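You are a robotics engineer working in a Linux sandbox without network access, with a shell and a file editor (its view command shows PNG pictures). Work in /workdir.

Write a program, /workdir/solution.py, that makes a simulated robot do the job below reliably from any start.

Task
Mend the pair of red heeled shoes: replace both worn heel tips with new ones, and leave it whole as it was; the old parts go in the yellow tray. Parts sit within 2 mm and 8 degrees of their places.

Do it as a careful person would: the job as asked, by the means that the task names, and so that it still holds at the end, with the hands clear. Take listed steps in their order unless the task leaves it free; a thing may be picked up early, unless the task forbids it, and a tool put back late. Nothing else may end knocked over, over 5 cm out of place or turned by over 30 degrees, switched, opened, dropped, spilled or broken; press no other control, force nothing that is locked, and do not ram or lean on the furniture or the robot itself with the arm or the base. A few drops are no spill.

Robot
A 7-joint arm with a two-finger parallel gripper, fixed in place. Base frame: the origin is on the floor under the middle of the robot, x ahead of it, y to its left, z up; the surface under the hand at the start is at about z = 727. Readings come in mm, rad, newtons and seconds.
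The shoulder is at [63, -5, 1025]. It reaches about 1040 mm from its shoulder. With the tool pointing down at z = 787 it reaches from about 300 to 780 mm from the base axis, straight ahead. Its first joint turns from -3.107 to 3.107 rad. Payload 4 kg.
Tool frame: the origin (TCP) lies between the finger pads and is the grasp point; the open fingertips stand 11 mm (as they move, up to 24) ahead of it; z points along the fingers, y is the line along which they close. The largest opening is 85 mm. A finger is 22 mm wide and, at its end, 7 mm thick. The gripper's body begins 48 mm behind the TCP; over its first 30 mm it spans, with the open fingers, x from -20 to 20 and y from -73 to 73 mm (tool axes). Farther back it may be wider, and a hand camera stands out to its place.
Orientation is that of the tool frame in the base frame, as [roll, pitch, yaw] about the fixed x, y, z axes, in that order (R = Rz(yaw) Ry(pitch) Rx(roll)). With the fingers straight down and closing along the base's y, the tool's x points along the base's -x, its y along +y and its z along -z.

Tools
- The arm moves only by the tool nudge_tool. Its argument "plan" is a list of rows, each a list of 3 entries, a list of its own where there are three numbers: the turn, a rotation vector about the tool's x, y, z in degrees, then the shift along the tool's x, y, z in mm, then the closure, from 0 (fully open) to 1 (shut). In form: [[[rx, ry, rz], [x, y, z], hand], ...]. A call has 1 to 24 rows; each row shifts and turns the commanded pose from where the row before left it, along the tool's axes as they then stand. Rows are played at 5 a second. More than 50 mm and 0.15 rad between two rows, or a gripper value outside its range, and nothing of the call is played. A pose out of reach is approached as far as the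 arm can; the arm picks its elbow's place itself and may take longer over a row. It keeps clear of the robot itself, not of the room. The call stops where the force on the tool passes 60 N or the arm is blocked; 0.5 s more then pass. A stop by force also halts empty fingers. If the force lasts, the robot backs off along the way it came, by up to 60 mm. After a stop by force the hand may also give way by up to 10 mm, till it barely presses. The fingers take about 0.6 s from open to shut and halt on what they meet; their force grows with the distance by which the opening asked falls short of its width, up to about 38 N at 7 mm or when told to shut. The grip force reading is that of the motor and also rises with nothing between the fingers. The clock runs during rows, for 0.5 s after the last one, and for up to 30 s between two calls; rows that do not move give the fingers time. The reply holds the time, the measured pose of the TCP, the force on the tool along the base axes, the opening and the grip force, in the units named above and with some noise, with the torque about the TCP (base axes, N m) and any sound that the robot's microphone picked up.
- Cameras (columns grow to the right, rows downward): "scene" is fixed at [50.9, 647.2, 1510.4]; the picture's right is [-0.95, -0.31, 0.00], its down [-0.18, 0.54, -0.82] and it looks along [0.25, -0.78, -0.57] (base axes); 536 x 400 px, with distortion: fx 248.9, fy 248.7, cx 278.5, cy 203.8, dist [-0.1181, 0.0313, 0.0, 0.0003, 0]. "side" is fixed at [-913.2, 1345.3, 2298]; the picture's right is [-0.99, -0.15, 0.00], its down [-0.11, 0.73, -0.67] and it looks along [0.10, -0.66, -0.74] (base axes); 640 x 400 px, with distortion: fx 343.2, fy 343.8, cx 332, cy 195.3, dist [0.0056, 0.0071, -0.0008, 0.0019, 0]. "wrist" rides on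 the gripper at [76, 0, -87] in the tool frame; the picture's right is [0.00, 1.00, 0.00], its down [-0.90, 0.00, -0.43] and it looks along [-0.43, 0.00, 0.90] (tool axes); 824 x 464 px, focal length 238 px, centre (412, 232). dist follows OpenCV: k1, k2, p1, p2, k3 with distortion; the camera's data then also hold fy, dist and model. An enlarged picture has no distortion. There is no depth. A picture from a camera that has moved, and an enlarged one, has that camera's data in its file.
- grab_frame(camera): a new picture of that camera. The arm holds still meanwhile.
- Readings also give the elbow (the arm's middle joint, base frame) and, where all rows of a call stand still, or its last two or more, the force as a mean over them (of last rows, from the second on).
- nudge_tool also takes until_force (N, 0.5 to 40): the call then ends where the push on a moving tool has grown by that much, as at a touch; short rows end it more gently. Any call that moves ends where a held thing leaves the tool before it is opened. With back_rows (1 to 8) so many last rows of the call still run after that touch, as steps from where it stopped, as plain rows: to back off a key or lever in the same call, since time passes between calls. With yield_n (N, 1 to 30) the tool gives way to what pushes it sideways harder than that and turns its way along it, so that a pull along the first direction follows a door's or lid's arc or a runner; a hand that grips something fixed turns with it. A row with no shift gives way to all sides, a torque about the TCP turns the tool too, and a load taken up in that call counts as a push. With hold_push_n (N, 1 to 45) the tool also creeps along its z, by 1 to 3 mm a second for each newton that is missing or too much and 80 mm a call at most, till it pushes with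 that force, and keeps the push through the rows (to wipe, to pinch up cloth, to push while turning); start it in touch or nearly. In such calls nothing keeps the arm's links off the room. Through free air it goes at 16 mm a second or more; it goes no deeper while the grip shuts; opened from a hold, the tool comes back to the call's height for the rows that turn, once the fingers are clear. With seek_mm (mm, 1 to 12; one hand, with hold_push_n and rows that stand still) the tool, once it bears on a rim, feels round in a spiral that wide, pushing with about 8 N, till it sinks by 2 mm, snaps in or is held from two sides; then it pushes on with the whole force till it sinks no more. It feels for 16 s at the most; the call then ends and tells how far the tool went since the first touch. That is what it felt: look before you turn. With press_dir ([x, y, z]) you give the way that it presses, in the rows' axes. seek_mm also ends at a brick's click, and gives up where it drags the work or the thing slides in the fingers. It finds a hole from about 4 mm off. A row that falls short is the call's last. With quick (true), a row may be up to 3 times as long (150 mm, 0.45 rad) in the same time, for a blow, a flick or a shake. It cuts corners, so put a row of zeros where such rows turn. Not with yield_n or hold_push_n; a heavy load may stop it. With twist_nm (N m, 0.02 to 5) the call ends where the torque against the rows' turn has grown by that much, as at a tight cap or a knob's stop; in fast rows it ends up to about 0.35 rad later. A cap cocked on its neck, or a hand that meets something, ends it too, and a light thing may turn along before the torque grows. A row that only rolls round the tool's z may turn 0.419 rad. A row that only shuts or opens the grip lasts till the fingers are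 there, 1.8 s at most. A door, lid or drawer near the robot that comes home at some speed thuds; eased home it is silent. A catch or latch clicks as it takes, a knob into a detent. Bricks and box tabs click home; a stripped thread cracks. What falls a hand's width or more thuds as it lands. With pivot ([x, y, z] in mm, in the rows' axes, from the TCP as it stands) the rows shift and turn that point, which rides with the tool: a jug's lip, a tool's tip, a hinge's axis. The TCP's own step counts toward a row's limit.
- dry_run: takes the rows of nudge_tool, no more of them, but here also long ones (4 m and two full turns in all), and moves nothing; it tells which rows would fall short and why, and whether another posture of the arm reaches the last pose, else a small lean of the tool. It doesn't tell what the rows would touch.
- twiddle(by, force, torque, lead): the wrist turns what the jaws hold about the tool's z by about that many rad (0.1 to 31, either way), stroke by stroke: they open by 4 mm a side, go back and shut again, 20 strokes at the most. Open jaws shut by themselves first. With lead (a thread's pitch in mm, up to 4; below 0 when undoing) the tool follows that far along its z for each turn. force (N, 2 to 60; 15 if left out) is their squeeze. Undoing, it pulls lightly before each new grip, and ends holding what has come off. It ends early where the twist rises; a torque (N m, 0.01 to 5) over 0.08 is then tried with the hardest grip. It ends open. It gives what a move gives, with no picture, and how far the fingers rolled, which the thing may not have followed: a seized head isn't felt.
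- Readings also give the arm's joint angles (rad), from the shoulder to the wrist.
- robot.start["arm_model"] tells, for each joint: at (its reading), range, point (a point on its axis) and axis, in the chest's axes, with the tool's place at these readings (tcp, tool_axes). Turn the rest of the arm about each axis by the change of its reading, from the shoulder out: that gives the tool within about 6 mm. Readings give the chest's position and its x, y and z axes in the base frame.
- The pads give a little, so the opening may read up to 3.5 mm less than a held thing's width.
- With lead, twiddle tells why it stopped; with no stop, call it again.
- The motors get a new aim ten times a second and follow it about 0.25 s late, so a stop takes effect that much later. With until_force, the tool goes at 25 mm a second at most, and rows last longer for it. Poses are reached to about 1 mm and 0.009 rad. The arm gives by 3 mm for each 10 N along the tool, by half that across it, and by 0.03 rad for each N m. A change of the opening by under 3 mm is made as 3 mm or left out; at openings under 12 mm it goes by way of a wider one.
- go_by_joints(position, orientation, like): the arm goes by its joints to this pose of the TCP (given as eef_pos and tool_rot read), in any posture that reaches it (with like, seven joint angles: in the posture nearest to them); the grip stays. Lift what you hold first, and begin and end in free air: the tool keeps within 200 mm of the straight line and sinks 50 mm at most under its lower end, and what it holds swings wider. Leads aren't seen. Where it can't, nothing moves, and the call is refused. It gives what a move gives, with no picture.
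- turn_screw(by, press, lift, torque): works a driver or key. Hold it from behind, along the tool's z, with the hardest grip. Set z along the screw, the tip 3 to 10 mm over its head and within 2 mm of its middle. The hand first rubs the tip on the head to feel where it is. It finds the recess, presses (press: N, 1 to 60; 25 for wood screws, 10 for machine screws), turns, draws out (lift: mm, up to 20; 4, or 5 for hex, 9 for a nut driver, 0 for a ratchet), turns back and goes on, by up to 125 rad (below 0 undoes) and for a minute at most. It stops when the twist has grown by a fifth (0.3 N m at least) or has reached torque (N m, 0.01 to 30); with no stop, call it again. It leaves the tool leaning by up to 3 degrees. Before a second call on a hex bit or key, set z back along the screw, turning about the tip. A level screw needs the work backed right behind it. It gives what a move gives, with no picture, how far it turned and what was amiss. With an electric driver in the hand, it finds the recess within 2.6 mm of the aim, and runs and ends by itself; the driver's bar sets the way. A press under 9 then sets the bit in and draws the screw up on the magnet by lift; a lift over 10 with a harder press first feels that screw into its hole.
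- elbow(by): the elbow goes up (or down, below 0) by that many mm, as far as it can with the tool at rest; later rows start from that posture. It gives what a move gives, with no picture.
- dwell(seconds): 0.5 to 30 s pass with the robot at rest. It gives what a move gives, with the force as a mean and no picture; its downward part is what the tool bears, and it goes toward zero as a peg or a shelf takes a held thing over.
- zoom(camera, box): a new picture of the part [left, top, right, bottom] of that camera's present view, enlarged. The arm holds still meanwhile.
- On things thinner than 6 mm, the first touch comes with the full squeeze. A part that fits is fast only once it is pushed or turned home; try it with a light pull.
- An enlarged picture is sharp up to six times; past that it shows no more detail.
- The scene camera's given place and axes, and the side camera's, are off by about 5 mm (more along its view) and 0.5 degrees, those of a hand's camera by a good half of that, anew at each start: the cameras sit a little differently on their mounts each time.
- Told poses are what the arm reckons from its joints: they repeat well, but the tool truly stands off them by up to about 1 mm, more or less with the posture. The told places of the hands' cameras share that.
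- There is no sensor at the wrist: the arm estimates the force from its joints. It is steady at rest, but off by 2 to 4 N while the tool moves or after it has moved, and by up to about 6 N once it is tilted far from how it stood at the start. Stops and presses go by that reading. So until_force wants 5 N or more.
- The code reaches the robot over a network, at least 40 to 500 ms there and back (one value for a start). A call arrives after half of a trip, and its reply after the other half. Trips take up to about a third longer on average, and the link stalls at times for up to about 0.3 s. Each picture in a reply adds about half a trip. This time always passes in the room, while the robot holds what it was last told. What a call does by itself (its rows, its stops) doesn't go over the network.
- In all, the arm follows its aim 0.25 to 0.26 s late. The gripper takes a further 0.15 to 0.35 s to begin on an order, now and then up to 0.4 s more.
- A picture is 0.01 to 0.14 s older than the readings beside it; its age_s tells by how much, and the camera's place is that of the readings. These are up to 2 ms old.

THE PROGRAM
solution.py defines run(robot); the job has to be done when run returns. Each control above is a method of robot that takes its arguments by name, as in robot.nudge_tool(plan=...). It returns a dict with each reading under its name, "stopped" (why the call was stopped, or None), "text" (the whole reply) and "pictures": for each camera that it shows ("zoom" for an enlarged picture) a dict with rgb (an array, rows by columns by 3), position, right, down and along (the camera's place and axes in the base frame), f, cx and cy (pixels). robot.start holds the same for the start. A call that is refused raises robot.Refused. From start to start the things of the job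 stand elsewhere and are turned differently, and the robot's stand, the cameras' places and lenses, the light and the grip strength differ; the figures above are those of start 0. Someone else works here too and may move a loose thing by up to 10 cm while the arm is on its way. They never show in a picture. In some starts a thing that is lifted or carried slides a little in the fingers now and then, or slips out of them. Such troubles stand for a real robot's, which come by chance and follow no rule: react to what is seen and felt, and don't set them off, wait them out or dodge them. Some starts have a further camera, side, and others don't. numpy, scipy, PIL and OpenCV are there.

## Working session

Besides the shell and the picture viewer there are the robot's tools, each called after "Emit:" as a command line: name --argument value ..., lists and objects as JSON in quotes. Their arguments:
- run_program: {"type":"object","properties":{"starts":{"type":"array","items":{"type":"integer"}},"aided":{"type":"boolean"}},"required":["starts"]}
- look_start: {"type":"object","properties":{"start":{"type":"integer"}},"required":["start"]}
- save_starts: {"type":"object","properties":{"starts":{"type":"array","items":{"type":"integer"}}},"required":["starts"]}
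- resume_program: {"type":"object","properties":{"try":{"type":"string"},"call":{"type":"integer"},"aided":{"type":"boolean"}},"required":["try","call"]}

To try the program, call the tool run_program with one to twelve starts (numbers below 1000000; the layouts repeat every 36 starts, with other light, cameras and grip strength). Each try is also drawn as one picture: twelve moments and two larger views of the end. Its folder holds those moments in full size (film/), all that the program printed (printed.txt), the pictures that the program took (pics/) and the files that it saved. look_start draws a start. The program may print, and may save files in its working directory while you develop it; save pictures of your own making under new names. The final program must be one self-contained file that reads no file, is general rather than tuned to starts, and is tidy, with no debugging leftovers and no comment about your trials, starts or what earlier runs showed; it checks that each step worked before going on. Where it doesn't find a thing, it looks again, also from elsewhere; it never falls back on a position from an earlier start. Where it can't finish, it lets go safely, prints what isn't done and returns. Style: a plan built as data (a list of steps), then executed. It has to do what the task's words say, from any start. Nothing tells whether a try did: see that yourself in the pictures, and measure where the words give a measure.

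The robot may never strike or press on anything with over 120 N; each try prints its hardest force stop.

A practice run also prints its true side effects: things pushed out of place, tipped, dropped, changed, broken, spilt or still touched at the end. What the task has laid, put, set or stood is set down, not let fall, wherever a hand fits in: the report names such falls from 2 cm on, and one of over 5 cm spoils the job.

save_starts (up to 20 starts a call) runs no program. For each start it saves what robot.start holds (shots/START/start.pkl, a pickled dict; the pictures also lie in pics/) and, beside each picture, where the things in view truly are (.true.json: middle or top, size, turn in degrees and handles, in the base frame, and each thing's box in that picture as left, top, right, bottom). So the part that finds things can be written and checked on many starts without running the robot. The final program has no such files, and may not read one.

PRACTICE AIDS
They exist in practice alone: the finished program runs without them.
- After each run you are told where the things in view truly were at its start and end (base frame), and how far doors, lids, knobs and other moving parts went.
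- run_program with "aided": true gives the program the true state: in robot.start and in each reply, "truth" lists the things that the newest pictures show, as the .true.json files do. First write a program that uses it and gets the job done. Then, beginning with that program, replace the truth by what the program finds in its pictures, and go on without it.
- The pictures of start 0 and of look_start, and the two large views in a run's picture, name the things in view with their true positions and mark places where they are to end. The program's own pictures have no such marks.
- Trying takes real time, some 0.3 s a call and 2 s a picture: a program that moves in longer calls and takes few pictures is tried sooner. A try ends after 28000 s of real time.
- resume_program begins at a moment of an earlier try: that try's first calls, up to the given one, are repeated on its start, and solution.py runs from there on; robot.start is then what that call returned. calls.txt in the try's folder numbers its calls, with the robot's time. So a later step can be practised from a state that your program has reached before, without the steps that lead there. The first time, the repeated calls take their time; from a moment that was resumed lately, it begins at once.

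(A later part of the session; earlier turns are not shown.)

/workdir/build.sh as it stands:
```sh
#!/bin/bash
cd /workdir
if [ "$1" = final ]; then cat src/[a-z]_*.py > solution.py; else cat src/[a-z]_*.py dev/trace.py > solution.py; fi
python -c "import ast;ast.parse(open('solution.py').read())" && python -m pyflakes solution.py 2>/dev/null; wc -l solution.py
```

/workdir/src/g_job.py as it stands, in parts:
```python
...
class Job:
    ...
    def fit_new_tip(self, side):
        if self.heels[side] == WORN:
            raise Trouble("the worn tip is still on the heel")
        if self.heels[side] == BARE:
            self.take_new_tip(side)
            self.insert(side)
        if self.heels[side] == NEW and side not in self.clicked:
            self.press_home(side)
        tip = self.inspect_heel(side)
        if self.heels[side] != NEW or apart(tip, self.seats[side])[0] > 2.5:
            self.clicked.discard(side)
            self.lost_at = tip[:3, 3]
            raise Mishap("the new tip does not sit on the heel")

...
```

```bash
cd /workdir && cat src/e_robot.py src/f_plan.py
```

```text
# ---------------------------------------------------------------- the robot

DOWN = np.diag([1.0, -1.0, -1.0])
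MOST_BEND = 1.92  # of the wrist


def hand_axes(yaw, lean=(0, 0, 0)):
    """Tool axes: fingers down, camera toward yaw, then leaned by a level rotation vector."""
    return rot(np.array(lean, float)) @ rot(yaw * Z) @ DOWN


def yaw_and_lean(tool):
    axis = np.cross(-Z, tool[:3, 2])
    lean = unit(axis) * np.arctan2(np.linalg.norm(axis), -tool[2, 2])
    return heading(rot(-lean) @ tool[:3, :3]), lean


def blend(a, b, share):
    return pose(a[:3, 3] + share * (b[:3, 3] - a[:3, 3]), a[:3, :3] @ rot(share * rotvec(a[:3, :3].T @ b[:3, :3])))


class Arm:
    """Moves the tool to poses in the base frame and keeps the latest readings."""

    def __init__(self, robot):
        self.robot = robot
        self.closure = 0.0
        self.sounds = []
        self.note(robot.start)
        self.aim = self.tool
        points = np.array(robot.start["arm_model"]["point"]) + robot.start["chest position"]
        self.shoulder = np.append(points[0, :2], points[1, 2])
        self.upper, self.fore, self.hand = np.linalg.norm(np.diff([*points[1::2], self.tool[:3, 3]], axis=0), axis=1)

    def note(self, reply):
        self.tool = pose(reply["eef_pos"], Rotation.from_euler("xyz", reply["tool_rot"]).as_matrix())
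        self.force = np.array(reply["contact_force"], float)
        self.width = reply["grip_width"]
        self.joints = reply["joint angles"]
        self.elbow_height = reply["elbow"][2]
        self.stopped = reply["stopped"]
        self.sounds += [line for line in reply["text"].splitlines() if line.startswith("heard")]

    def to_wrist(self, tool):
        return tool[:3, 3] - self.hand * tool[:3, 2] - self.shoulder

    def spare_reach(self, tool):
        return self.upper + self.fore - 15 - np.linalg.norm(self.to_wrist(tool))

    def posture(self, tool):
        """The joint angles at this pose with the elbow up and the wrist bent down."""
        wrist = self.to_wrist(tool)
        bearing = np.arctan2(wrist[1], wrist[0])
        elbow = np.arccos(np.clip((wrist @ wrist - self.upper ** 2 - self.fore ** 2) / (2 * self.upper * self.fore), -1, 1))
        shoulder = np.arccos(unit(wrist)[2]) - np.arctan2(np.sin(elbow), self.upper / self.fore + np.cos(elbow))
        hand = rot(-(shoulder + elbow) * Y) @ rot(-bearing * Z) @ tool[:3, :3]
        return np.array([bearing, shoulder, 0, elbow, -np.arctan2(hand[1, 2], hand[0, 2]),
                         np.arccos(np.clip(hand[2, 2], -1, 1)), np.arctan2(hand[2, 1], hand[2, 0])])

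    def elbow_sag(self):
        return float(self.shoulder[2] + self.upper * np.cos(self.posture(self.tool)[1]) - self.elbow_height)

    def wrist_is_flipped(self):
        return abs(self.joints[4]) > 2.0

    def within_reach(self, tool):
        """The pose, with the hand leaned back toward the shoulder as far as reach and wrist require."""
        axis = unit(np.cross(self.to_wrist(tool), Z))
        for angle in np.arange(0, 0.8, 0.03):
            leaned = pose(tool[:3, 3], rot(angle * axis) @ tool[:3, :3])
            if self.spare_reach(leaned) > 10 and self.posture(leaned)[5] < MOST_BEND:
                break
        return leaned

    def nearest(self, tool):
        """A pose near this one that is well within reach."""
        inward = -unit(self.to_wrist(tool) * (1, 1, 0))
        while self.spare_reach(tool) < -70 and inward @ self.to_wrist(tool) < 0:
            tool = shifted(tool, 10 * inward)
        while np.linalg.norm(self.to_wrist(tool)[:2]) < 250:
            tool = shifted(tool, -10 * inward)
        return self.within_reach(tool)

    def play(self, poses, touching=False, **options):
        """Run through the poses; returns whether nothing stopped the arm."""
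        for first in range(0, len(poses), 24):
            rows = []
            for goal in poses[first:first + 24]:
                step = inverse(self.aim) @ goal
                rows.append([np.degrees(rotvec(step[:3, :3])).tolist(), step[:3, 3].tolist(), self.closure])
                self.aim = goal
            self.note(self.robot.nudge_tool(plan=rows, **options))
            gap, turn = apart(self.aim, self.tool)
            if self.stopped:
                self.aim = self.tool
                return False
            if not touching:
                self.aim = self.tool if gap > 2.5 or turn > 0.02 else blend(self.aim, self.tool, 0.4)
        return True

    def through(self, stops, step=20.0, **options):
        """Go in straight lines from stop to stop, by rows of at most step mm."""
        poses = [self.aim]
        for stop in stops:
            start = poses[-1]
            gap, turn = apart(start, stop)
            count = int(max(gap / step, turn / 0.1)) + 1
            poses += [blend(start, stop, (k + 1) / count) for k in range(count)]
        return self.play(poses[1:], **options)

    def line(self, goal, step=20.0, **options):
        return self.through([goal], step, **options)

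    def turn_to(self, goal):
        """The turn about the vertical that leads to this pose, the way round that the last joint allows."""
        turn = wrap(yaw_and_lean(goal)[0] - yaw_and_lean(self.aim)[0])
        now, then = self.posture(self.aim), self.posture(goal)
        ends_at = self.joints[6] + turn - wrap(then[0] - now[0])
        ends_at += wrap(then[6] - ends_at)
        return turn if abs(ends_at) < 3.2 else turn + then[6] - ends_at

    def swing(self, goal, step=35.0):
        """Go to a pose in free air; returns whether the tool got there."""
        for _ in range(3):
            start, turn = self.aim, self.turn_to(goal)
            (yaw, lean), (_, goal_lean) = yaw_and_lean(start), yaw_and_lean(goal)
            way = goal[:3, 3] - start[:3, 3]
            count = int(max(np.linalg.norm(way) / step, (abs(turn) + np.linalg.norm(goal_lean - lean)) / 0.13)) + 1
            if not self.play([pose(start[:3, 3] + t * way, hand_axes(yaw + t * turn, lean + t * (goal_lean - lean)))
                              for t in np.arange(1, count + 1) / count]):
                return False
            gap, turn = apart(self.tool, goal)
            if gap < 3 and turn < 0.025:
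                return True
        return False

    def regain_posture(self, tool):
        """Go by the joints to this pose in free air, with the elbow up."""
        self.note(self.robot.go_by_joints(position=tool[:3, 3].tolist(), like=self.posture(tool).tolist(),
                                          orientation=Rotation.from_matrix(tool[:3, :3]).as_euler("xyz").tolist()))
        self.aim = self.tool

    def lead(self):
        """How far the commanded pose stands above the tool."""
        return self.aim[2, 3] - self.tool[2, 3]

    def ease_off(self):
        self.line(shifted(self.aim, -self.lead() * Z), 4, touching=True)

    def tug(self):
        """Pull up harder step by step, to some 45 N; returns whether the tool came away."""
        free = self.tool[2, 3] + PIN_END - THICK
        while self.lead() < 25 and self.line(shifted(self.aim, 4.5 * Z), 2.5, touching=True):
            if self.tool[2, 3] > free:
                return True
        self.ease_off()
        return False

    def move_elbow(self, by):
        self.note(self.robot.elbow(by=by))
        self.aim = self.tool

    def press(self, most):
        """Push down in small steps till something is heard or the force has reached most."""
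        self.sounds.clear()
        while not self.sounds and self.force[2] < most and self.lead() > -36:
            if not self.line(shifted(self.aim, -np.clip(0.3 * (most - self.force[2]), 1.5, 4) * Z), 1.5, touching=True):
                break
        self.ease_off()

    def seek(self, direction, force, span):
        """Creep on till the held thing bears, feel round for its hole, and push it in with this force."""
        self.sounds.clear()
        self.play([self.aim] * 3, hold_push_n=force, seek_mm=span, press_dir=(direction @ self.aim[:3, :3]).tolist())

    def set_opening(self, width):
        """Have the fingers go to this opening along with the next move."""
        self.closure = float(np.clip(1 - width / 85.3, 0, 1))

    def open_to(self, width):
        self.set_opening(width)
        if abs(self.width - width) > 1.5:
            self.play([self.aim] * 3, touching=True)

    def grip(self):
        self.open_to(0)


class Eye:
    """The hand camera, with its mount measured against the finger pads."""

    def __init__(self, robot, arm):
        self.robot, self.arm = robot, arm
        self.wide = View(robot.start["pictures"]["wrist"])
        self.in_tool = inverse(arm.tool) @ self.wide.frame
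        self.mount = np.eye(4)

    def whole(self):
        return View(self.robot.grab_frame(camera="wrist")["pictures"]["wrist"], self.mount)

    def tool_of(self, view):
        """The tool's pose when this picture was taken."""
        return view.frame @ inverse(self.in_tool @ self.mount)

    def close_up(self, points, margin):
        """An enlarged picture that shows these points with a margin (mm) round them."""
        points = np.atleast_2d(points)
        self.wide.frame = self.arm.tool @ self.in_tool @ self.mount
        self.wide.eye = self.wide.frame[:3, 3]
        pixels, size = self.wide.project(points), self.wide.size
        border = 1.15 * margin * self.wide.scale(points.mean(0))
        low, high = pixels.min(0) - border, pixels.max(0) + border
        half = size / 2 * np.clip(((high - low) / size).max(), 1 / 6, 0.95)
        middle = np.clip((low + high) / 2, half, size - half)
        box = [int(round(v)) for v in np.hstack([middle - half, middle + half])]
        return View(self.robot.zoom(camera="wrist", box=box)["pictures"]["zoom"], self.mount)

    def calibrate(self):
        """Measure the mount, with empty fingers; returns whether the pads were found."""
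        tool, width = self.arm.tool, self.arm.width

        def model(_):
            return pad_edges(width)

        view = self.close_up(apply(tool, model(None)[:, :3]), 10)
        tool = self.tool_of(view)
        _, seen = scan(view, model, tool, lattice(view.frame[:3, :3].T, (7, 7, 14), 1.0))
        seen = fit([view], model, seen, (5, 5, 5, 0.002, 0.002, 0.002), (1.5, 1.2, 1, 0.7, 0.5, 0.5))
        if agreement(view, model, seen) < 0.6:
            return False
        self.mount = self.mount @ inverse(view.frame) @ tool @ inverse(seen) @ view.frame
        return True


# ---------------------------------------------------------------- planning

@dataclass(eq=False)
class Choice:
    """A pose for the tool to grip or let go in, with the opening of the fingers round the tip."""
    cost: float
    tool: np.ndarray = None
    opening: float = None

    def __lt__(self, other):
        return self.cost < other.cost


NO_CHOICE = Choice(np.inf)


class Planner:
    """Chooses grasps and places that the arm reaches and the hand has room for."""

    def __init__(self, arm, room):
        self.arm, self.room = arm, room

    def way_up(self, tool):
        """Poses from this one up to the travel height, first sliding out along the pads."""
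        out = unit(Z - tool[2, 1] * tool[:3, 1])
        poses = [shifted(tool, step * out) for step in (0, 12, 24, 36)]
        start = poses[-1]
        rise = max(self.room.bench[2, 3] + TRAVEL_HEIGHT - start[2, 3], 0)
        return poses + [self.arm.within_reach(shifted(start, share * rise * Z)) for share in (0.25, 0.5, 0.75, 1)]

    def strain(self, tool):
        """How awkward a pose is for the arm; infinite where it is out of reach."""
        tool = shifted(tool, 30 * Z)
        spare = self.arm.spare_reach(tool)
        elbow, roll, bend, twist = self.arm.posture(tool)[3:]
        if spare < 0 or elbow > 2.4 or bend > MOST_BEND or np.linalg.norm(self.arm.to_wrist(tool)[:2]) < 230:
            return np.inf
        straightness = np.clip(1 - np.sin(bend) * np.cos(roll) / 0.3, 0, 1)
        return (lean_of(tool) / 0.7) ** 2 + 3 * max(abs(twist) - 2.3, 0) + max(30 - spare, 0) / 30 + 4 * straightness

    def lookout(self, tip):
        """The point of the bench from above which the camera sees this tip best."""
        bench, outline = self.room.bench, apply(tip, TIP_PLATE[::5])
        x, y, _ = apply(inverse(bench), tip[:3, 3])

        def cost(spot):
            hidden = 1 - self.room.in_sight(apply(bench, (*spot, TRAVEL_HEIGHT + 87)), outline).mean()
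            return 400 * hidden + np.hypot(spot[0] - x - 20, spot[1] - y)

        return min(((min(x + dx, 150), y + dy) for dx in range(-70, 81, 30) for dy in range(-120, 121, 30)), key=cost)

    def best(self, options, later=lambda tool, note: 0.0):
        """Of (cost, tool, width, note), the cheapest with room for the hand; later adds a cost that is slow to work out."""
        choice = NO_CHOICE
        for cost, tool, width, note in sorted(options, key=lambda option: option[0] + (lean_of(option[1]) / 0.7) ** 2):
            if cost + (lean_of(tool) / 0.7) ** 2 >= choice.cost:
                break
            cost += self.strain(tool)
            for play, extra in ((12, 0.0), (7, 0.8), (4, 3.0)):
                if cost + extra >= choice.cost:
                    break
                spare = self.room.clearance([tool], width + play)
                if spare >= 0:
                    spare = self.room.clearance(self.way_up(tool)[1:], width + play, spare)
                total = cost + extra + 3 * (1 - spare / 6) ** 2
                if spare >= 0 and total < choice.cost:
                    choice = min(choice, Choice(total + later(tool, note), tool, width + play))
        return choice

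    def can_seat(self, seat, grasp, width):
        tool = seat @ grasp
        return (overhang(grasp, width) < 4 and lean_of(grasp) < 0.72 and self.strain(tool) < np.inf
                and self.room.clearance([shifted(tool, 6 * Z)], width + 12) >= 0)

    def grasp_to_pull(self, seat):
        """A grasp on the tip on a heel; far off, the hand leans so that the shoulder has less of the arm to bear."""
        def burden(tool):
            span = np.linalg.norm(self.arm.to_wrist(tool)[:2]) + np.linalg.norm((tool[:3, 3] - self.arm.shoulder)[:2])
            return max(span - 1050, 0) / 15

        return self.best([(cost + burden(seat @ grasp), seat @ grasp, width, None) for grasp, width, cost in square_grasps()])

    def pose_to_press(self, seat):
        """A pose in which the shut fingers stand on the tread."""
        place = seat[:3, 3] + finger_reach(0) * Z
        return self.best([(0.0, pose(place, hand_axes(heading(seat) + quarter * np.pi / 2)), 0, None) for quarter in range(4)])

    def grasp_to_seat(self, tip, seat):
        """A grasp with which the tip can go straight onto the heel."""
        return self.best([(cost + self.strain(seat @ grasp), tip @ grasp, width, (grasp, width))
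                          for grasp, width, cost in square_grasps()
                          if lean_of(tip @ grasp) < MOST_LEAN and abs((tip @ grasp)[2, 1]) < 0.3],
                         lambda tool, hold: 0.0 if self.can_seat(seat, *hold) else np.inf)

    def grasp_to_move(self, tip, righting, step):
        """Any grasp that lifts the tip; with righting, one that gets it nearer to lying tread up."""
        return self.best([(cost + righting * (8 + laying), tip @ grasp, width, None)
                          for grasp, width, cost, laying in all_grasps(tuple(np.round(tip[2, :3] * 20)), step)
                          if lean_of(tip @ grasp) < MOST_LEAN])

    def grasp_for(self, tip, seat, thorough=True):
        """The next grasp for a tip that is bound for this seat, or for the tray if there is none."""
        choice = NO_CHOICE if seat is None else self.grasp_to_seat(tip, seat)
        if choice.cost > 10:
            choice = min(choice, self.grasp_to_move(tip, seat is not None, 15))
        if thorough and choice.cost > (6 if seat is None else 14):
            choice = min(choice, self.grasp_to_move(tip, seat is not None, 7.5))
        return choice

    def open_spots(self, near, tray):
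        """The roomiest points of the bench, each with a cost."""
        spots = []
        for x, y in itertools.product(range(-60, 151, 30), range(-360, 301, 30)):
            spot = apply(self.room.bench, (x, y, 0))
            ring = circle(spot + 7 * Z, 42, 24, 0)[:, :3]
            if self.room.distance(np.vstack([ring, (ring + spot + 7 * Z) / 2]), 3) >= 3 and not is_over(tray, spot):
                headroom = self.room.distance((spot + 110 * Z)[None], 100)
                spots.append(((100 - headroom) / 15 + np.linalg.norm((spot - near)[:2]) / 150, spot))
        return sorted(spots, key=lambda entry: entry[0])[:25]

    def place_on_bench(self, grasp, width, tray, seat):
        """Where to lay the held tip so that it can be taken up well again, as the tool's pose there."""
        postures = list(ways_to_lay(grasp, width)) + [(DOWN @ grasp[:3, :3].T, 40.0)]
        options = []
        for (spot_cost, spot), (axes, cost) in itertools.product(self.open_spots(self.arm.tool[:3, 3], tray), postures):
            place = spot + drop_height(axes, grasp, width) * Z
            for yaw in np.arange(12) * np.pi / 6:
                tool = stood_on(place, rot(yaw * Z) @ axes) @ grasp
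                options.append((spot_cost + cost + 0.2 * apart(tool, self.arm.tool)[1], tool, width, cost))

        def retaking(tool, expected):
            return np.clip(self.grasp_for(tool @ inverse(grasp), seat, False).cost - expected - 2, 0, 7)

        return self.best(options, retaking)

    def place_in_tray(self, tray, grasp, width, taken):
        """A spot on the tray's floor, apart from the tips already there, as the tool's pose."""
        options = []
        for x, y, quarter, lean in itertools.product((-30, 0, 30), (-14, 0, 14), range(4), (0, 0.15, 0.3, 0.45, 0.6)):
            spot = apply(tray, (x, y, TRAY_FLOOR + 1))
            crowding = sum(max(55 - np.linalg.norm((spot - other[:3, 3])[:2]), 0) for other in taken) / 10
            axes = hand_axes(heading(tray) + quarter * np.pi / 2, lean * unit(np.cross(spot - self.arm.shoulder, Z)))
            tip = stood_on(spot, axes @ grasp[:3, :3].T)
            tool = tip @ grasp
            tool = shifted(tool, max(spot[2] + 3 - apply(tool, hand_skin(round(width) + 12)[0][0])[:, 2].min(), 0) * Z)
            cost = crowding + abs(y) / 20 + (x == 0) + 0.3 * apart(tool, self.arm.tool)[1] + 4 * (1 - abs(tip[2, 2]))
            options.append((cost, tool, width, None))
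        return self.best(options)
```

```bash
cd /workdir && cat src/d_space.py src/c_find.py
```

```text
# ---------------------------------------------------------------- room to move
# Boxes are (x0, x1, y0, y1, z0, z1); drums are (radius, z0, z1).

BENCH_TOP = (-118, 210, -450, 1200, -40, 0)
SHOE = [(-31, 45, -33, 33, 0, 100), (-24, 22, -25, 25, 0, 114), (-17, 17, -17, 17, 0, TREAD_HEIGHT - THICK),
        (45, 70, -35, 35, 0, 126), (70, 100, -40, 40, 0, 148), (100, 205, -45, 45, 0, 154)]
FIXTURES = {
    "bench": [BENCH_TOP],
    "walls": [(212, 600, -900, 1200, -40, 900), (-400, 600, -900, -450, -40, 900)],
    "stand": [(-43, 196, -106, 106, 0, 8), (130, 147, -103, 103, 0, 156)],
    "shoes": [np.add(box, np.array([0, 0, 1, 1, 0, 0]) * side * HEEL_GAP / 2) for box in SHOE for side in (1, -1)],
    "block": [(-43, 87, 147, 194, 0, 14.5)],
    "stud rack": [(-73, -39, 295, 622, 0, 14.5), (-66, -46, 305, 612, 0, 30)],
    "boot": [(46, 155, 321, 592, 0, 8), (62, 136, 322, 590, 0, 145), (44, 150, 345, 565, 0, 145)],
    "poster": [(10, 212, 620, 1200, 0, 420)],
}
TALL = [box for boxes in FIXTURES.values() for box in boxes if box[5] > 50]
DARK = FIXTURES["stand"] + FIXTURES["boot"] + FIXTURES["stud rack"]
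TRAY_HALF, TRAY_RIM, TRAY_FLOOR = (65, 55), 28.0, 4.0
TRAY = [(-65, 65, -55, 55, 0, TRAY_FLOOR), (-65, -60, -55, 55, 0, TRAY_RIM), (60, 65, -55, 55, 0, TRAY_RIM),
        (-65, 65, -55, -50, 0, TRAY_RIM), (-65, 65, 50, 55, 0, TRAY_RIM)]
TIP = [(-RADIUS, RADIUS, -RADIUS, RADIUS, -THICK, 0), (-10, 10, -2, 2, -PIN_END, 0)]
HAND_BOXES = [(-28, 28, -38, 38, -85, -62), (30, 100, -22, 22, -125, -80), (40, 85, -48, 48, -175, -130),
              (-66, -30, -20, 20, -128, -82)]
HAND_DRUMS = [(39, -150, -85), (47, -360, -150)]
TRAVEL_HEIGHT = 215.0

TIP_PLATE = np.vstack([d_outline(RADIUS)[0] + h * Z for h in np.linspace(-THICK, 0, 7)]
                      + [[(RADIUS, y, h)] for y in (-RADIUS, RADIUS) for h in np.linspace(-THICK, 0, 7)])
TIP_HULL = np.vstack([TIP_PLATE] + [circle((x, 0, -PIN_END + 0.3), 1.5, 6, 0)[:, :3] for x in (-PIN_X, PIN_X)])


def box_skin(box, spacing):
    ticks = [np.linspace(a, b, int(np.ceil((b - a) / spacing)) + 1) for a, b in np.reshape(box, (3, 2))]
    points = np.stack(np.meshgrid(*ticks), -1).reshape(-1, 3)
    return points[(np.isclose(points, box[0::2]) | np.isclose(points, box[1::2])).any(1)]


@functools.cache
def hand_skin(width):
    """Groups of points on the hand, in the tool's frame, each with the margin that it must keep."""
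    face, end = width / 2, finger_reach(width)
    knuckle = min(68, 54 + 0.5 * width)
    pad = box_skin((-11, 11, face, face + 7, end - 24, end), 4)
    links = np.vstack([box_skin(box, 10) for box in (
        (-8, 8, face + 7, face + 13, end - 40, end - 11), (-14, 14, face, face + 18, end - 48, end - 36),
        (-19.5, 19.5, face - 4, face + 32, end - 62, end - 44), (-19.5, 19.5, 20, knuckle, -88, -58),
        (-19.5, 19.5, face, (face + 32 + knuckle) / 2, -58, end - 62))])
    body = np.vstack([box_skin(box, 16) for box in HAND_BOXES]
                     + [circle(z * Z, radius, 16, 0)[:, :3] for radius, low, high in HAND_DRUMS
                        for z in np.linspace(low, high, 8)])
    mirror = np.array([1, -1, 1])
    return [(np.vstack([pad, pad * mirror]), 0.8), (np.vstack([links, links * mirror]), 2.5), (body, 4.0)]


class Room:
    """What stands about, as groups of boxes that each have a frame."""

    def __init__(self, bench, others=()):
        self.bench = bench
        groups = [(bench, sum(FIXTURES.values(), []))] + list(others)
        self.groups = [(inverse(frame), np.array(boxes, float)[:, 0::2], np.array(boxes, float)[:, 1::2])
                       for frame, boxes in groups]

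    def distance(self, points, most):
        """The least distance from these points to anything, up to most."""
        for into, low, high in self.groups:
            local = apply(into, points)
            near = ((local.max(0) > low - most) & (local.min(0) < high + most)).all(1)
            if near.any():
                gaps = np.maximum(np.maximum(low[near, None] - local, local - high[near, None]), 0)
                most = min(most, np.sqrt((gaps ** 2).sum(2).min()))
        return most

    def clearance(self, tools, width, enough=6.0):
        """The room that the hand has to spare at these poses, up to enough; below 0 it has too little."""
        for points, margin in hand_skin(round(width)):
            for tool in tools:
                enough = min(enough, self.distance(apply(tool, points), enough + margin) - margin)
                if enough < 0:
                    return enough
        return enough

    def in_sight(self, eye, points, boxes=TALL):
        """Which points none of these fixtures hides from the eye."""
        start, ends = apply(inverse(self.bench), eye), apply(inverse(self.bench), points)
        clear = np.ones(ends.shape[:-1], bool)
        ray = np.where(np.abs(ends - start) < 1e-6, 1e-6, ends - start)
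        for box in boxes:
            near, far = (box[0::2] - start) / ray, (box[1::2] - start) / ray
            clear &= np.maximum(np.minimum(near, far).max(-1), 0) > np.minimum(np.maximum(near, far).min(-1), 1)
        return clear


# ---------------------------------------------------------------- grasps
# A grasp is the tool's pose in the tip's frame, with the width between the pads and a cost.

MOST_LEAN = np.radians(53)

# Axes in which a tip may be let go, each with a cost: best are those that leave the tread up.
POSTURES = [(rot(np.array(turn)), cost) for turn, cost in (
    ((0, 0, 0), 0.0), ((0.61, 0, 0), 0.5), ((-0.61, 0, 0), 0.5), ((1.05, 0, 0), 2.5), ((-1.05, 0, 0), 2.5),
    ((0, 0.98, 0), 4.0), ((1.53, 0, 0), 9.0), ((-1.53, 0, 0), 9.0), ((0, 1.53, 0), 10.0), ((np.pi, 0, 0), 20.0))]


def lean_of(tool):
    """The angle between the fingers and straight down."""
    return np.arccos(max(min(-tool[2, 2], 1.0), -1.0))


def square_grasps():
    """Grasps flat on two opposite walls of the plate that leave its underside free."""
    for quarter, pitch in itertools.product(range(4), np.radians(np.arange(-35, 36, 5))):
        axes = hand_axes(quarter * np.pi / 2) @ rot(pitch * Y)
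        depth = min(7.5, 10.5 - 11 * abs(np.sin(pitch)))
        pad_end = np.array([0 if quarter % 2 else 3, 0, -depth])
        yield pose(pad_end - finger_reach(2 * RADIUS) * axes[:, 2], axes), 2 * RADIUS, (pitch / 0.3) ** 2


def rough_grasps(up, step):
    """Grasps in any direction, step degrees apart, that hold the plate by friction, for a tip with this side up."""
    offsets = np.array(list(itertools.product(np.arange(-9, 10, 3), np.arange(-2, 18, 1.0))))
    lanes = [np.abs(offsets[:, 0] - x) < 4 for x in (-6, 0, 6)] if step < 15 else [True]
    for spin, roll, pitch in np.radians(list(itertools.product(np.arange(0, 360, step), np.arange(-30, 31, step),
                                                               np.arange(-180, 180, step)))):
        axes = hand_axes(spin) @ rot(roll * X) @ rot(pitch * Y)
        down = -up @ axes
        if down[2] < np.cos(MOST_LEAN):
            continue
        local = (TIP_PLATE + THICK / 2 * Z) @ axes
        low, high = local[:, 1].min(), local[:, 1].max()
        touches = [local[np.abs(local[:, 1] - side) < 0.5][:, ::2] for side in (low, high)]
        skew = np.linalg.norm(touches[0][:, None] - touches[1], axis=2).min() / (high - low)
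        if skew > 0.5:
            continue
        hold = np.min([np.minimum(11 - np.abs(t[:, 0] - offsets[:, :1]), offsets[:, 1:] - t[:, 1]).max(1)
                       for t in touches], 0)
        sink = offsets @ down[::2] + 11 * abs(down[0]) + (high - low + 22) / 2 * abs(down[1])
        slanted = 0.5 * (abs(np.sin(2 * spin)) + abs(roll) / 0.4)
        for least, lane in itertools.product((2.5, 4.0, 6.0), lanes):
            firm = (hold >= least) & lane
            if firm.any():
                x, z = offsets[np.argmin(np.where(firm, sink + 0.05 * np.abs(offsets[:, 0]), np.inf))]
                place = axes @ (x, (low + high) / 2, z - finger_reach(high - low)) - THICK / 2 * Z
                yield pose(place, axes), high - low, 6 * skew + 20 * max(skew - 0.3, 0) + slanted + 6 / least


def overhang(grasp, width):
    """How far the pads stand out below the plate."""
    corners = [(x, y * width / 2, finger_reach(width)) for x in (-11, 11) for y in (-1, 1)]
    return -THICK - apply(grasp, corners)[:, 2].min()


def stood_on(place, axes):
    """The pose in which a tip with these axes stands on this point."""
    hull = TIP_HULL @ axes.T
    return pose(place - np.append((hull.min(0) + hull.max(0))[:2] / 2, hull[:, 2].min()), axes)


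def drop_height(axes, grasp, width):
    """How far above a flat top a tip with these axes has to be let go for the open fingers to stay clear of it."""
    corners = [(x, y * (width / 2 + 11), finger_reach(width)) for x in (-11, 11) for y in (-1, 1)]
    return max(2 - apply(stood_on(0 * Z, axes) @ grasp, corners)[:, 2].min(), 1.5)


def ways_to_lay(grasp, width):
    """The postures in which a tip can be laid down from this grasp, each with its cost."""
    for axes, cost in POSTURES:
        if lean_of(axes @ grasp[:3, :3]) < MOST_LEAN and drop_height(axes, grasp, width) < 3:
            yield axes, cost


@functools.cache
def all_grasps(up, step):
    """Grasps for a tip with this side up, each with a further cost for the best way to lay it down."""
    return [(grasp, width, cost, min((extra + (lean_of(axes @ grasp[:3, :3]) / 0.8) ** 2
                                      for axes, extra in ways_to_lay(grasp, width)), default=25))
            for grasp, width, cost in itertools.chain(rough_grasps(unit(np.array(up)), step), square_grasps())]


# ---------------------------------------------------------------- finding things

def blob_score(image, spacing, inner, outer, spare):
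    """By how much a disc outshines its surround, leaving out the spare worst of 12 directions."""
    core = cv2.GaussianBlur(image, (0, 0), 0.5 * inner / spacing)
    soft = cv2.GaussianBlur(image, (0, 0), 3 / spacing)
    ring = [ndimage.shift(soft, np.round(outer / spacing * np.array([np.cos(a), np.sin(a)])), order=0, mode="nearest")
            for a in np.arange(12) * np.pi / 6]
    return core - np.sort(ring, 0)[11 - spare]


def bench_guesses(view, count):
    """Bench frames that fit two pale spots with dark between them and tan soles ahead, best first."""
    grid = plane_grid(pose((0, 0, BENCH_HEIGHT + TREAD_HEIGHT)), np.arange(0, 860, 2.0), np.arange(-800, 800, 2.0))
    pixels = view.project(grid)
    tone = view.read(view.tone, pixels)
    score = blob_score(1.5 * tone[..., 2] - 0.5 * tone[..., 0], 2.0, 13, 25, 1) * view.inside(pixels, 3)
    spots = [(score[i, j], grid[i, j]) for i, j in peaks(score, 13, 60) if score[i, j] > 0.1]
    ranked = []
    for (a, right), (b, left) in itertools.permutations(spots, 2):
        misfit = abs(np.linalg.norm(left - right) - HEEL_GAP)
        if misfit < 14:
            across = unit(left - right)
            treads = pose((left + right) / 2, np.array([np.cross(across, Z), across, Z]).T)
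            probes = plane_grid(shifted(treads, -8 * Z), (0, 90, 105, 120), (-HEEL_GAP / 2, 0, HEEL_GAP / 2))
            colour = view.read(view.tone, view.project(probes))
            soles, tips = colour[1:, ::2].mean(0), colour[0, ::2].mean(0)
            tan = np.minimum(soles[:, 0] - soles[:, 2] - tips[0] + tips[2], soles[:, 0] - colour[0, 1, 0]).min()
            ranked.append((min(a, b, 0.7) + min(tan, 0.6) - misfit / 50, shifted(treads, -TREAD_HEIGHT * Z)))
    return [frame for _, frame in sorted(ranked, key=lambda entry: -entry[0])[:count]]


def seat_of(bench, side):
    """The pose of a tip that sits on the left (1) or right (-1) heel."""
    return bench @ pose((0, side * HEEL_GAP / 2, TREAD_HEIGHT))


def bench_under(seats):
    left, right = seats[LEFT][:3, 3], seats[RIGHT][:3, 3]
    across = left - right
    return pose((left + right) / 2 - TREAD_HEIGHT * Z, rot(np.arctan2(-across[0], across[1]) * Z))


def find_upright(view, model, guess, play, turn, lift=8.0):
    """Fit a level thing that lies within play mm sideways, lift mm in height and turn rad of the guess."""
    shifts = lattice((X, Y), (play, play), 1.0)
    _, best = max((scan(view, model, guess @ pose(axes=rot(angle * Z)), shifts, 0.8)
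                   for angle in np.arange(-turn, turn + 0.01, 0.08)), key=lambda result: result[0])
    return fit([view], model, best, (5, 5, lift, 0.001, 0.001, 0.2), (2.5, 2, 1.5, 1, 0.7, 0.5))


def bench_grid(view, room):
    """Points 2 mm apart just over the bench, their log colours, and which of them are in plain sight."""
    grid = plane_grid(shifted(room.bench, 14 * Z), np.arange(-150, 240, 2.0), np.arange(-480, 760, 2.0))
    pixels, local = view.project(grid), apply(inverse(room.bench), grid)
    shown = view.inside(pixels, 3) & (pixels[..., 1] < view.centre[1] + 0.06 * view.f)  # the fingers begin there
    shown &= ((local[..., :2] > BENCH_TOP[0:4:2]) & (local[..., :2] < BENCH_TOP[1:4:2])).all(-1)
    shown[shown] = room.in_sight(view.eye, grid[shown])
    return grid, view.read(view.tone, pixels), shown


def find_tray(view, room):
    """The yellow tray's pose and the share of its outline that shows, or None."""
    grid, tone, shown = bench_grid(view, room)
    if not shown.any():
        return None
    _, green, blue = np.exp(tone).transpose(2, 0, 1)
    yellow = np.clip((green - blue - np.median((green - blue)[shown])) / np.median(green[shown]), 0, 0.3) / 0.3
    span = np.arange(-100, 101, 2.0)
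    best = (0.25, None)
    for yaw in np.radians(np.arange(-90, 90, 3)):
        depth = (TRAY_HALF - np.abs(plane_grid(pose(axes=rot(-yaw * Z)), span, span)[..., :2])).min(-1) + 2
        kernel = (np.clip(depth / 2, -1, 1) * np.where(depth > 0, depth < 16, depth > -14)).astype(np.float32)
        kernel /= np.abs(kernel).sum()
        score = cv2.filter2D((2 * yellow - 1) * shown, -1, kernel, borderType=cv2.BORDER_CONSTANT)
        cell = np.unravel_index(np.argmax(score), score.shape)
        if score[cell] > best[0]:
            best = (score[cell], cell, yaw, np.abs(kernel))
    if best[1] is None:
        return None
    score, cell, yaw, weight = best
    share = cv2.filter2D(shown.astype(np.float32), -1, weight, borderType=cv2.BORDER_CONSTANT)[cell]
    tray = pose(grid[cell] - 14 * Z, room.bench[:3, :3] @ rot(yaw * Z))
    return (tray, share) if share > 0.4 and score > 0.55 * share else None


def tray_is_there(view, tray):
    """Whether the picture shows yellow wherever it should show the tray's rim."""
    ticks = np.linspace(-0.8, 0.8, 9)
    rim = np.array([(a, b) for side in (-1, 1) for t in ticks for a, b in ((side, t), (t, side))]) * np.subtract(TRAY_HALF, 5)
    pixels = view.project(apply(tray, np.column_stack([rim, np.full(len(rim), TRAY_RIM - 4)])))
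    pixels = pixels[view.inside(pixels, 3) & (pixels[:, 1] < view.centre[1] - 0.1 * view.f)]
    if len(pixels) < 4:
        return True
    tone = view.read(view.tone, pixels[None])[0]
    return np.mean(tone[:, 1] - tone[:, 2] > 0.55) > 0.6


def is_over(tray, point):
    return tray is not None and (np.abs(apply(inverse(tray), point)[:2]) < TRAY_HALF).all()


def tip_spots(view, room, kind):
    """Points where a loose tip of this kind may lie, with a score each, best first."""
    grid, tone, shown = bench_grid(view, room)
    image = 0.5 * tone[..., 2] - tone[..., 0] if kind == NEW else tone[..., 2]
    if kind == NEW and shown.any():
        below = view.eye + (grid - view.eye) * (view.eye[2] - room.bench[2, 3]) / (view.eye[2] - grid[0, 0, 2])
        plain = ndimage.binary_erosion(shown & room.in_sight(view.eye, below, DARK))
        image = np.maximum(image - np.median(image[shown]), 0) * plain
    score = blob_score(image, 2.0, 13, 28, 3) * ndimage.binary_erosion(shown)
    return [(score[i, j], grid[i, j]) for i, j in peaks(score, 15, 30) if score[i, j] > 0.05]


def evidence(view, model, frame):
    """How many of the model's edge samples the picture bears out, less a toll on all of them."""
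    rows = model(apply(inverse(frame), view.eye))
    return (agreement(view, model, frame) - 0.4) * np.count_nonzero(rows[:, 7] != CREASE)


def face_tone(view, frame):
    """The log brightness of the plate."""
    span = np.linspace(-11, 11, 12)
    pixels = view.project(plane_grid(frame @ pose(Sketches.MIDDLE), span, span))
    return float(np.median(view.read(view.tone, pixels)[..., 2]))


def find_tip(view, room, sketches, near):
    """The likeliest pose of a tip that lies about this point."""
    def merit(frame):
        hull = apply(frame, TIP_HULL)
        afloat, sunk = room.distance(hull, 20), room.bench[2, 3] - hull[:, 2].min()
        return evidence(view, sketches.model, frame) - 2 * max(afloat - 3, sunk - 3, 0)

    return max((fit([view], sketches.model, guess, (5, 5, 4, 0.2, 0.2, 0.2), (2.5, 2, 1.5, 1, 1, 0.7, 0.5, 0.5))
                for most_tilt, count in ((0.9, 6), (np.pi, 8)) for guess in sketches.guesses(view, near, most_tilt, count)),
               key=merit)


def find_held(view, plain_model, tool, guess):
    """The pose of a tip that is squashed between the pads and may have slid or swung, and how well it fits."""
    axes = tool[:3, :3]
    line = axes[:, 1] @ guess[:3, :3]

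    def model(eye):
        rows = plain_model(eye)
        rows[:, :3] -= SQUASH * np.outer((rows[:, :3] - Sketches.MIDDLE) @ line, line)
        return rows

    guess = shifted(guess, -((apply(guess, Sketches.MIDDLE) - tool[:3, 3]) @ axes[:, 1]) * axes[:, 1])
    shifts = lattice(axes.T[::2], (9, 9), 1.0)
    starts = sorted((scan(view, model, nudged(guess, np.append(np.zeros(3), swing * axes[:, 1])), shifts)
                     for swing in np.arange(-0.6, 0.61, 0.1)), key=lambda result: -result[0])
    restraint = np.kron(np.eye(2), axes.T) / np.array([3, 1, 3, 0.05, 0.1, 0.05])[:, None]
    fits = [fit([view], model, start, restraint, (2, 1.5, 1, 0.7, 0.5, 0.5))
            for start in [guess] + [start for _, start in starts[:5]]]
    frame = max(fits, key=lambda frame: agreement(view, model, frame, range(4)) - 0.005 * apart(frame, guess)[0])
    return frame, agreement(view, model, frame)
```

```bash
cd /workdir && sed -i 's/self.take_new_tip(side)/self.take_new_tip(self.seats[side])/' src/g_job.py && ./build.sh && cat dev/trace.py && grep -h -E "TUG|ELBOW" runs/018_*/log.txt | cut -c1-200 | head -60; ls runs | tail -12
```

```text
1697 solution.py


# ======================= dev tracing (not part of the final program)
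import time as _time
np.set_printoptions(precision=1, suppress=True, linewidth=200)
_log = open('log.txt', 'w'); _print = print
def print(*a, **k):
    _print(*a, **k)
    if 'file' not in k: _print('##', *a, file=_log)
_depth = [0]; _job = [None]; _clock = [0.0]; _calls = [0]; _kept = {}
def _f(v):
    if isinstance(v, np.ndarray) and v.shape == (4, 4):
        b = _job[0].bench
        T = v if b is None else inverse(b) @ v
        return f'<{T[:3,3]} {Rotation.from_matrix(T[:3,:3]).as_euler("xyz", degrees=True).round()}>'
    if isinstance(v, np.ndarray) and v.shape == (3,):
        b = _job[0].bench
        return str(v if b is None else apply(inverse(b), v))
    if isinstance(v, Tip): return f'Tip({v.kind},{_f(v.frame)})'
    if isinstance(v, (tuple, list)): return '(' + ', '.join(_f(x) for x in v) + ')'
    if isinstance(v, (float, np.floating)): return f'{v:.2f}'
    if isinstance(v, View): return 'view'
    if isinstance(v, Choice): return _f(v.tool)
    if callable(v): return 'fn'
    return str(v)
def _say(*a): print(f'{_calls[0]:3d} {_clock[0]:6.1f}', '  ' * _depth[0] + ' '.join(str(x) for x in a), file=_log, flush=True)
def _trace(cls, name, enter=True):
    f = getattr(cls, name)
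    def g(self, *a, **k):
        if cls is Job: _job[0] = self
        if enter: _say(name, *[_f(x) for x in a])
        _depth[0] += 1
        try: r = f(self, *a, **k)
        finally: _depth[0] -= 1
        if not enter: _say(name, *[_f(x) for x in a], '->', _f(r))
        elif r is not None: _say(name, '->', _f(r))
        if name in ('measure_held', 'close_on') and self.held:
            T = inverse(self.held.grasp); _say('  held', T[:3, 3].round(2), np.degrees(rotvec(DOWN @ T[:3, :3])), 'w', self.arm.width)
        if name == 'find_shoes':
            _say('bench', self.bench[:3, 3], round(np.degrees(heading(self.bench)), 1), _f(list(self.seats.values())), self.heels, 'pale', self.pale, 'mount', self.eye.mount[:3, 3])
        if name == 'locate_tray': _say('  tray', _f(self.tray))
        return r
    setattr(cls, name, g)
for _n in ('find_shoes', 'remove_worn_tip', 'fit_new_tip', 'clear_hands', 'pull_off', 'put_in_tray', 'search', 'pick_up', 'lay_aside',
           'insert', 'press_home', 'push_down', 'close_on', 'set_down', 'look_closely', 'check_all', 'drag', 'stretch'):
    if hasattr(Job, _n): _trace(Job, _n)
for _n in ('examine', 'read_heel', 'measure_held', 'locate_tray', 'count_in_tray', 'measure_shoes'):
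    if hasattr(Job, _n): _trace(Job, _n, False)
def _ptrace(name):
    f = getattr(Planner, name)
    def g(self, *a, **k):
        t0 = _time.process_time(); r = f(self, *a, **k)
        if name == 'grasp_for' and len(a) > 2: return r
        g = ''
        if r.tool is not None and name.startswith('grasp'):
            G = inverse(a[0]) @ r.tool; g = f'{G[:3,3]} lean {np.degrees(lean_of(G)):.0f} yaw {np.degrees(yaw_and_lean(G)[0]):.0f}'
        _say(name, _f(r.cost), _f(r.opening), _f(r.tool), g, f'{_time.process_time()-t0:.1f}s'); return r
    setattr(Planner, name, g)
for _n in ('grasp_for', 'grasp_to_pull', 'place_on_bench', 'place_in_tray'): _ptrace(_n)
_note = Arm.note; _hot = [0]
def _note2(self, reply):
    _note(self, reply); self.text = reply['text']; _clock[0] = reply['time']
    if reply is not self.robot.start: _calls[0] += 1
    heard = [l for l in reply['text'].splitlines() if l.startswith('heard')]
    _peak[0] = max(_peak[0], -self.force[2])
    if _job[0] and (self.stopped or heard or 'out of reach' in self.text or np.abs(self.force).max() > 7):
        _say('  !', self.stopped and self.stopped[:90], heard, 'F', self.force, 'w', self.width, _f(self.tool), 'aim z', _f(self.aim[2, 3] - self.tool[2, 3]), 'SHORT ' + str(self.joints) if 'out of reach' in self.text else '')
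Arm.note = _note2
for _n in ('whole', 'close_up'):
    def _mk(f):
        def g(self, *a):
            v = f(self, *a); _calls[0] += 1; v.call = _calls[0]
            _kept[_calls[0]] = (v.frame, v.f, v.centre, cv2.imencode('.png', v.rgb)[1], self.arm.tool, self.arm.width, a); return v
        return g
    setattr(Eye, _n, _mk(getattr(Eye, _n)))
_ft = find_tip
def find_tip(view, room, sketches, near):
    r = _ft(view, room, sketches, near); _say('  find_tip', _f(r), 'agree', _f(agreement(view, sketches.model, r)), 'tone', _f(face_tone(view, r))); return r
_fh = find_held
def find_held(view, model, tool, guess):
    r = _fh(view, model, tool, guess); _say('  find_held moved', _f(apart(r[0], guess)), 'agree', _f(r[1])); return r
_seek = Arm.seek
def _seek2(self, *a):
    _seek(self, *a); _say('SEEK', [l for l in self.text.splitlines() if l.startswith(('the tool went', 'stopped', 'heard', 'mean'))], _f(self.tool), 'F', self.force)
Arm.seek = _seek2
_me = Arm.move_elbow
def _me2(self, by):
    _me(self, by); _say('ELBOW', by, self.joints)
Arm.move_elbow = _me2
_tug = Arm.tug; _peak = [0]
def _tug2(self):
    _peak[0] = 0; _hot[0] = 1; q = np.array(self.joints); d = np.linalg.norm((self.tool[:3, 3] - self.shoulder)[:2])
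    r = _tug(self); _hot[0] = 0; _say('TUG', r, 'peak', _peak[0], 'dist', round(d), str(q.round(2).tolist())); return r
Arm.tug = _tug2
_run = run
def run(robot):
    import pickle
    try: _run(robot)
    finally:
        j = _job[0]; pickle.dump(dict(views=_kept, bench=j.bench, seats=j.seats, tray=j.tray), open('data.pkl', 'wb'))
PLAN = [(n, getattr(Job, s.__name__), a) for n, s, a in PLAN]
 26   34.8     TUG True peak 24.7 dist 616 [0.7, 0.61, 0.47, 1.72, -0.34, 0.37, 0.01]
 50   70.6     TUG True peak 14.6 dist 602 [0.41, 0.56, 0.35, 1.78, -0.47, 0.33, 0.35]
 23   35.0     TUG True peak 12.7 dist 573 [0.46, 0.56, 0.13, 1.68, 0.08, 0.58, -0.36]
 45   73.0     TUG True peak 17.2 dist 557 [0.21, 0.56, 0.1, 1.64, -0.05, 0.69, -0.03]
 24   30.0     TUG True peak 14.0 dist 551 [0.49, 0.63, -0.38, 1.56, 0.55, 0.9, 1.9]
 48   63.1     TUG True peak 17.6 dist 627 [0.6, 0.68, -0.16, 1.53, 0.78, 0.72, 1.77]
 23   32.0     TUG True peak 12.2 dist 569 [-0.05, 0.56, -0.11, 1.71, 0.19, 0.54, -0.25]
 46   66.3     TUG True peak 20.3 dist 569 [-0.32, 0.57, -0.19, 1.7, 0.12, 0.53, 0.02]
 24   36.7     TUG True peak 22.1 dist 409 [1.0, 0.4, 0.25, 1.86, -0.12, 0.9, 0.07]
 46   72.5     TUG True peak 21.9 dist 417 [0.78, 0.42, 0.29, 1.83, -0.16, 0.91, 0.35]
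 24   37.2     TUG True peak 21.8 dist 605 [0.63, 0.59, 0.23, 1.75, 0.21, 0.34, -0.59]
 42   69.3     TUG True peak 8.2 dist 583 [0.29, 0.55, 0.08, 1.76, 0.08, 0.4, -0.24]
 23   32.7     TUG True peak 17.2 dist 497 [-0.29, 0.6, 0.3, 1.58, -0.21, 0.99, -0.15]
 45   67.9     TUG True peak 11.9 dist 474 [-0.49, 0.56, 0.31, 1.66, -0.2, 0.95, 0.06]
 24   35.4     TUG True peak 21.1 dist 544 [-0.04, 0.62, 0.2, 1.54, -0.32, 0.9, 1.06]
 47   71.1     TUG True peak 24.6 dist 612 [0.16, 0.67, 0.25, 1.6, 0.44, 0.6, 1.92]
017_start22
017_start23
017_start24
017_start25
018_start11
018_start14
018_start17
018_start21
018_start23
018_start35
018_start5
018_start6
```

```bash
cd /workdir && cut -c1-220 runs/018_start35/log.txt | head -90
```

```text
  0    0.0 find_shoes
 15   20.6     read_heel 1 view -> (worn, <[  0.   52.  149.8] [0. 0. 0.]>)
 15   20.6     read_heel -1 view -> (worn, <[  0.  -52.  149.8] [0. 0. 0.]>)
 15   20.6   measure_shoes <[-0.3 -0.7  2.8] [0. 0. 0.]> -> True
 15   20.6 bench [635.2 170.  724.4] 3.7 (<[  0.   52.  149.8] [0. 0. 0.]>, <[  0.  -52.  149.8] [0. 0. 0.]>) {1: 'worn', -1: 'worn'} pale 5.100277900695801 mount [-2.1  0.   2.2]
 15   20.6 remove_worn_tip 1
 15   20.6   pull_off 1
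 15   20.6     grasp_to_pull 4.69 46.00 <[ -8.7  52.  165. ] [180. -30.   0.]> [-8.7  0.  15.2] lean 30 yaw -0 0.0s
 17   25.8     close_on worn <[  0.   52.  149.8] [0. 0. 0.]> <[ -8.7  52.  165. ] [180. -30.   0.]>
 20   31.1       held [-0.4  0.4 18.2] [ 0.1 29.9 -0.1] w 34.1
 22   33.8       ! None [] F [  1.3   3.6 -15.7] w 34.1 <[ -8.5  52.4 165.8] [180. -30.   0.]> aim z 8.32 
 23   35.0       ! None [] F [  2.2   5.2 -21.8] w 34.1 <[ -8.4  52.4 166.6] [180. -29.   0.]> aim z 12.02 
 24   37.2       ! None ['heard: pop'] F [1.6 0.2 1.4] w 34.1 <[-10.4  51.1 180.1] [180. -30.   0.]> aim z 3.02 
 24   37.2     TUG True peak 21.8 dist 605 [0.63, 0.59, 0.23, 1.75, 0.21, 0.34, -0.59]
 24   37.2   put_in_tray
 27   42.8     locate_tray -> view
 27   42.8       tray <[  22. -200.    0.] [0. 0. 0.]>
 28   42.8         find_held moved (1.46, 0.00) agree 0.86
 28   42.8     measure_held -> True
 28   42.8       held [ 0.  -0.1 16.9] [ 0.1 29.7 -0. ] w 34.1
 28   42.8     place_in_tray 0.36 46.10 <[  50.6 -200.2   43.8] [179.  -9.   0.]>  0.0s
 30   48.8       ! stopped in row 7: the held thing left the tool; the commanded pose is now the measured one ['heard: thud'] F [-0.6 -0.7 -1.3] w 0.0 <[  49.5 -199.2   99.5] [179.  -8.   0.]> aim z -19.80 
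## Trying again: a worn tip slipped out of the fingers.
 30   48.8 remove_worn_tip 1
 33   52.7     locate_tray -> view
 33   52.7       tray <[  24. -200.    0.] [0. 0. 0.]>
 34   52.7         find_tip <[  55.4 -177.6   18.9] [34.  0. 96.]> agree 0.95 tone 5.14
 34   52.7     examine worn [  52. -172.   14.] -> Tip(worn,<[  55.4 -177.6   18.9] [34.  0. 96.]>)
 34   52.7   count_in_tray 1 -> 1
 34   52.7 remove_worn_tip -1
 34   52.7   pull_off -1
 34   52.7     grasp_to_pull 2.56 46.00 <[ -6.9 -52.  165.1] [180. -25.   0.]> [-6.9  0.  15.3] lean 25 yaw -0 0.0s
 36   59.9     close_on worn <[  0.  -52.  149.8] [0. 0. 0.]> <[ -6.9 -52.  165.1] [180. -25.   0.]>
 39   65.3       held [ 0.2  0.2 17.4] [-0.1 25.1 -0. ] w 34.1
 41   68.0       ! None [] F [-2.1  0.9 -8.2] w 34.1 <[ -6.7 -51.7 171.5] [-180.  -25.    0.]> aim z 2.47 
 42   69.3       ! None ['heard: pop'] F [0.9 0.2 0.1] w 34.1 <[ -6.7 -51.7 178.9] [-180.  -25.    0.]> aim z -0.43 
 42   69.3     TUG True peak 8.2 dist 583 [0.29, 0.55, 0.08, 1.76, 0.08, 0.4, -0.24]
 42   69.3   put_in_tray
 45   73.8     locate_tray -> view
 45   73.8       tray <[  22. -200.    0.] [0. 0. 0.]>
 46   73.8         find_held moved (1.43, 0.10) agree 0.88
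 46   73.8     measure_held -> True
 46   73.8       held [-0.7 -0.1 16.3] [-0.1 19.3  0. ] w 34.1
 46   73.8     place_in_tray 0.16 46.10 <[  -9.5 -200.2   42.6] [179.  -9.   0.]>  0.0s
 49   79.6     set_down <[  -9.5 -200.2   42.6] [179.  -9.   0.]>
 55   90.0     locate_tray -> view
 55   90.0       tray <[  22. -200.    0.] [0. 0. 0.]>
 56   90.0         find_tip <[  55.5 -177.6   18.8] [34.  0. 96.]> agree 0.95 tone 5.07
 56   90.0     examine worn [  56. -172.   14.] -> Tip(worn,<[  55.5 -177.6   18.8] [34.  0. 96.]>)
 57   90.0         find_tip <[ -12.6 -202.8   19.9] [20.  4. -1.]> agree 0.93 tone 5.05
 57   90.0     examine worn [  -8. -200.   14.] -> Tip(worn,<[ -12.6 -202.8   19.9] [20.  4. -1.]>)
 57   90.0   count_in_tray 2 -> 2
 57   90.0 fit_new_tip 1
 57   90.0   search new
 60   94.5         find_tip <[-60.  -66.8  19. ] [ 37.  -3. -26.]> agree 0.89 tone 4.05
 60   94.5     examine new [-54. -76.  14.] -> Tip(new,<[-60.  -66.8  19. ] [ 37.  -3. -26.]>)
 60   94.5     look_closely Tip(new,<[-60.  -66.8  19. ] [ 37.  -3. -26.]>) 0.80
 63   98.4           find_tip <[-60.5 -65.9  17.5] [ 36.  -2. -25.]> agree 0.96 tone 4.00
 63   98.4       examine new [-58.6 -64.5  15.4] 0.80 -> Tip(new,<[-60.5 -65.9  17.5] [ 36.  -2. -25.]>)
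 63   98.4     look_closely -> Tip(new,<[-60.5 -65.9  17.5] [ 36.  -2. -25.]>)
 63   98.4   search -> Tip(new,<[-60.5 -65.9  17.5] [ 36.  -2. -25.]>)
 63   98.4   pick_up Tip(new,<[-60.5 -65.9  17.5] [ 36.  -2. -25.]>) 1
```

Emit:
run_program --starts '[14]'

```text
start 14: the program ran to its end; ended at 213 s after 118 calls; force stops 0; side effects: none; picture: runs/019_start14/film.png
truly, at the start (base frame, mm): black heel tip middle [598.0, 368.0, 745.0], turned -75.0 degrees; black heel tip middle [546.0, 51.0, 745.0], turned 39.0 degrees; worn heel tip middle [615.0, 72.0, 874.0], turned 3.0 degrees; worn heel tip middle [609.0, 176.0, 874.0], turned 3.0 degrees; scrap top [646.0, -75.0, 738.0], turned -87.0 degrees; yellow tray middle [646.0, -75.0, 748.0], turned -87.0 degrees
truly, at the end (base frame, mm): black heel tip middle [610.0, 176.0, 874.0], turned 3.0 degrees; black heel tip middle [616.0, 72.0, 874.0], turned 3.0 degrees; worn heel tip middle [611.0, -78.0, 749.0], turned 3.0 degrees; worn heel tip middle [672.0, -74.0, 749.0], turned 2.0 degrees; scrap top [646.0, -75.0, 738.0], turned -87.0 degrees; yellow tray middle [646.0, -75.0, 748.0], turned -87.0 degrees; blue centre cleat middle [539.0, 437.0, 753.0], turned -87.0 degrees; short orange stud middle [536.0, 483.0, 754.0], turned -87.0 degrees
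Both heels have new tips, and the worn ones are in the yellow tray.
```

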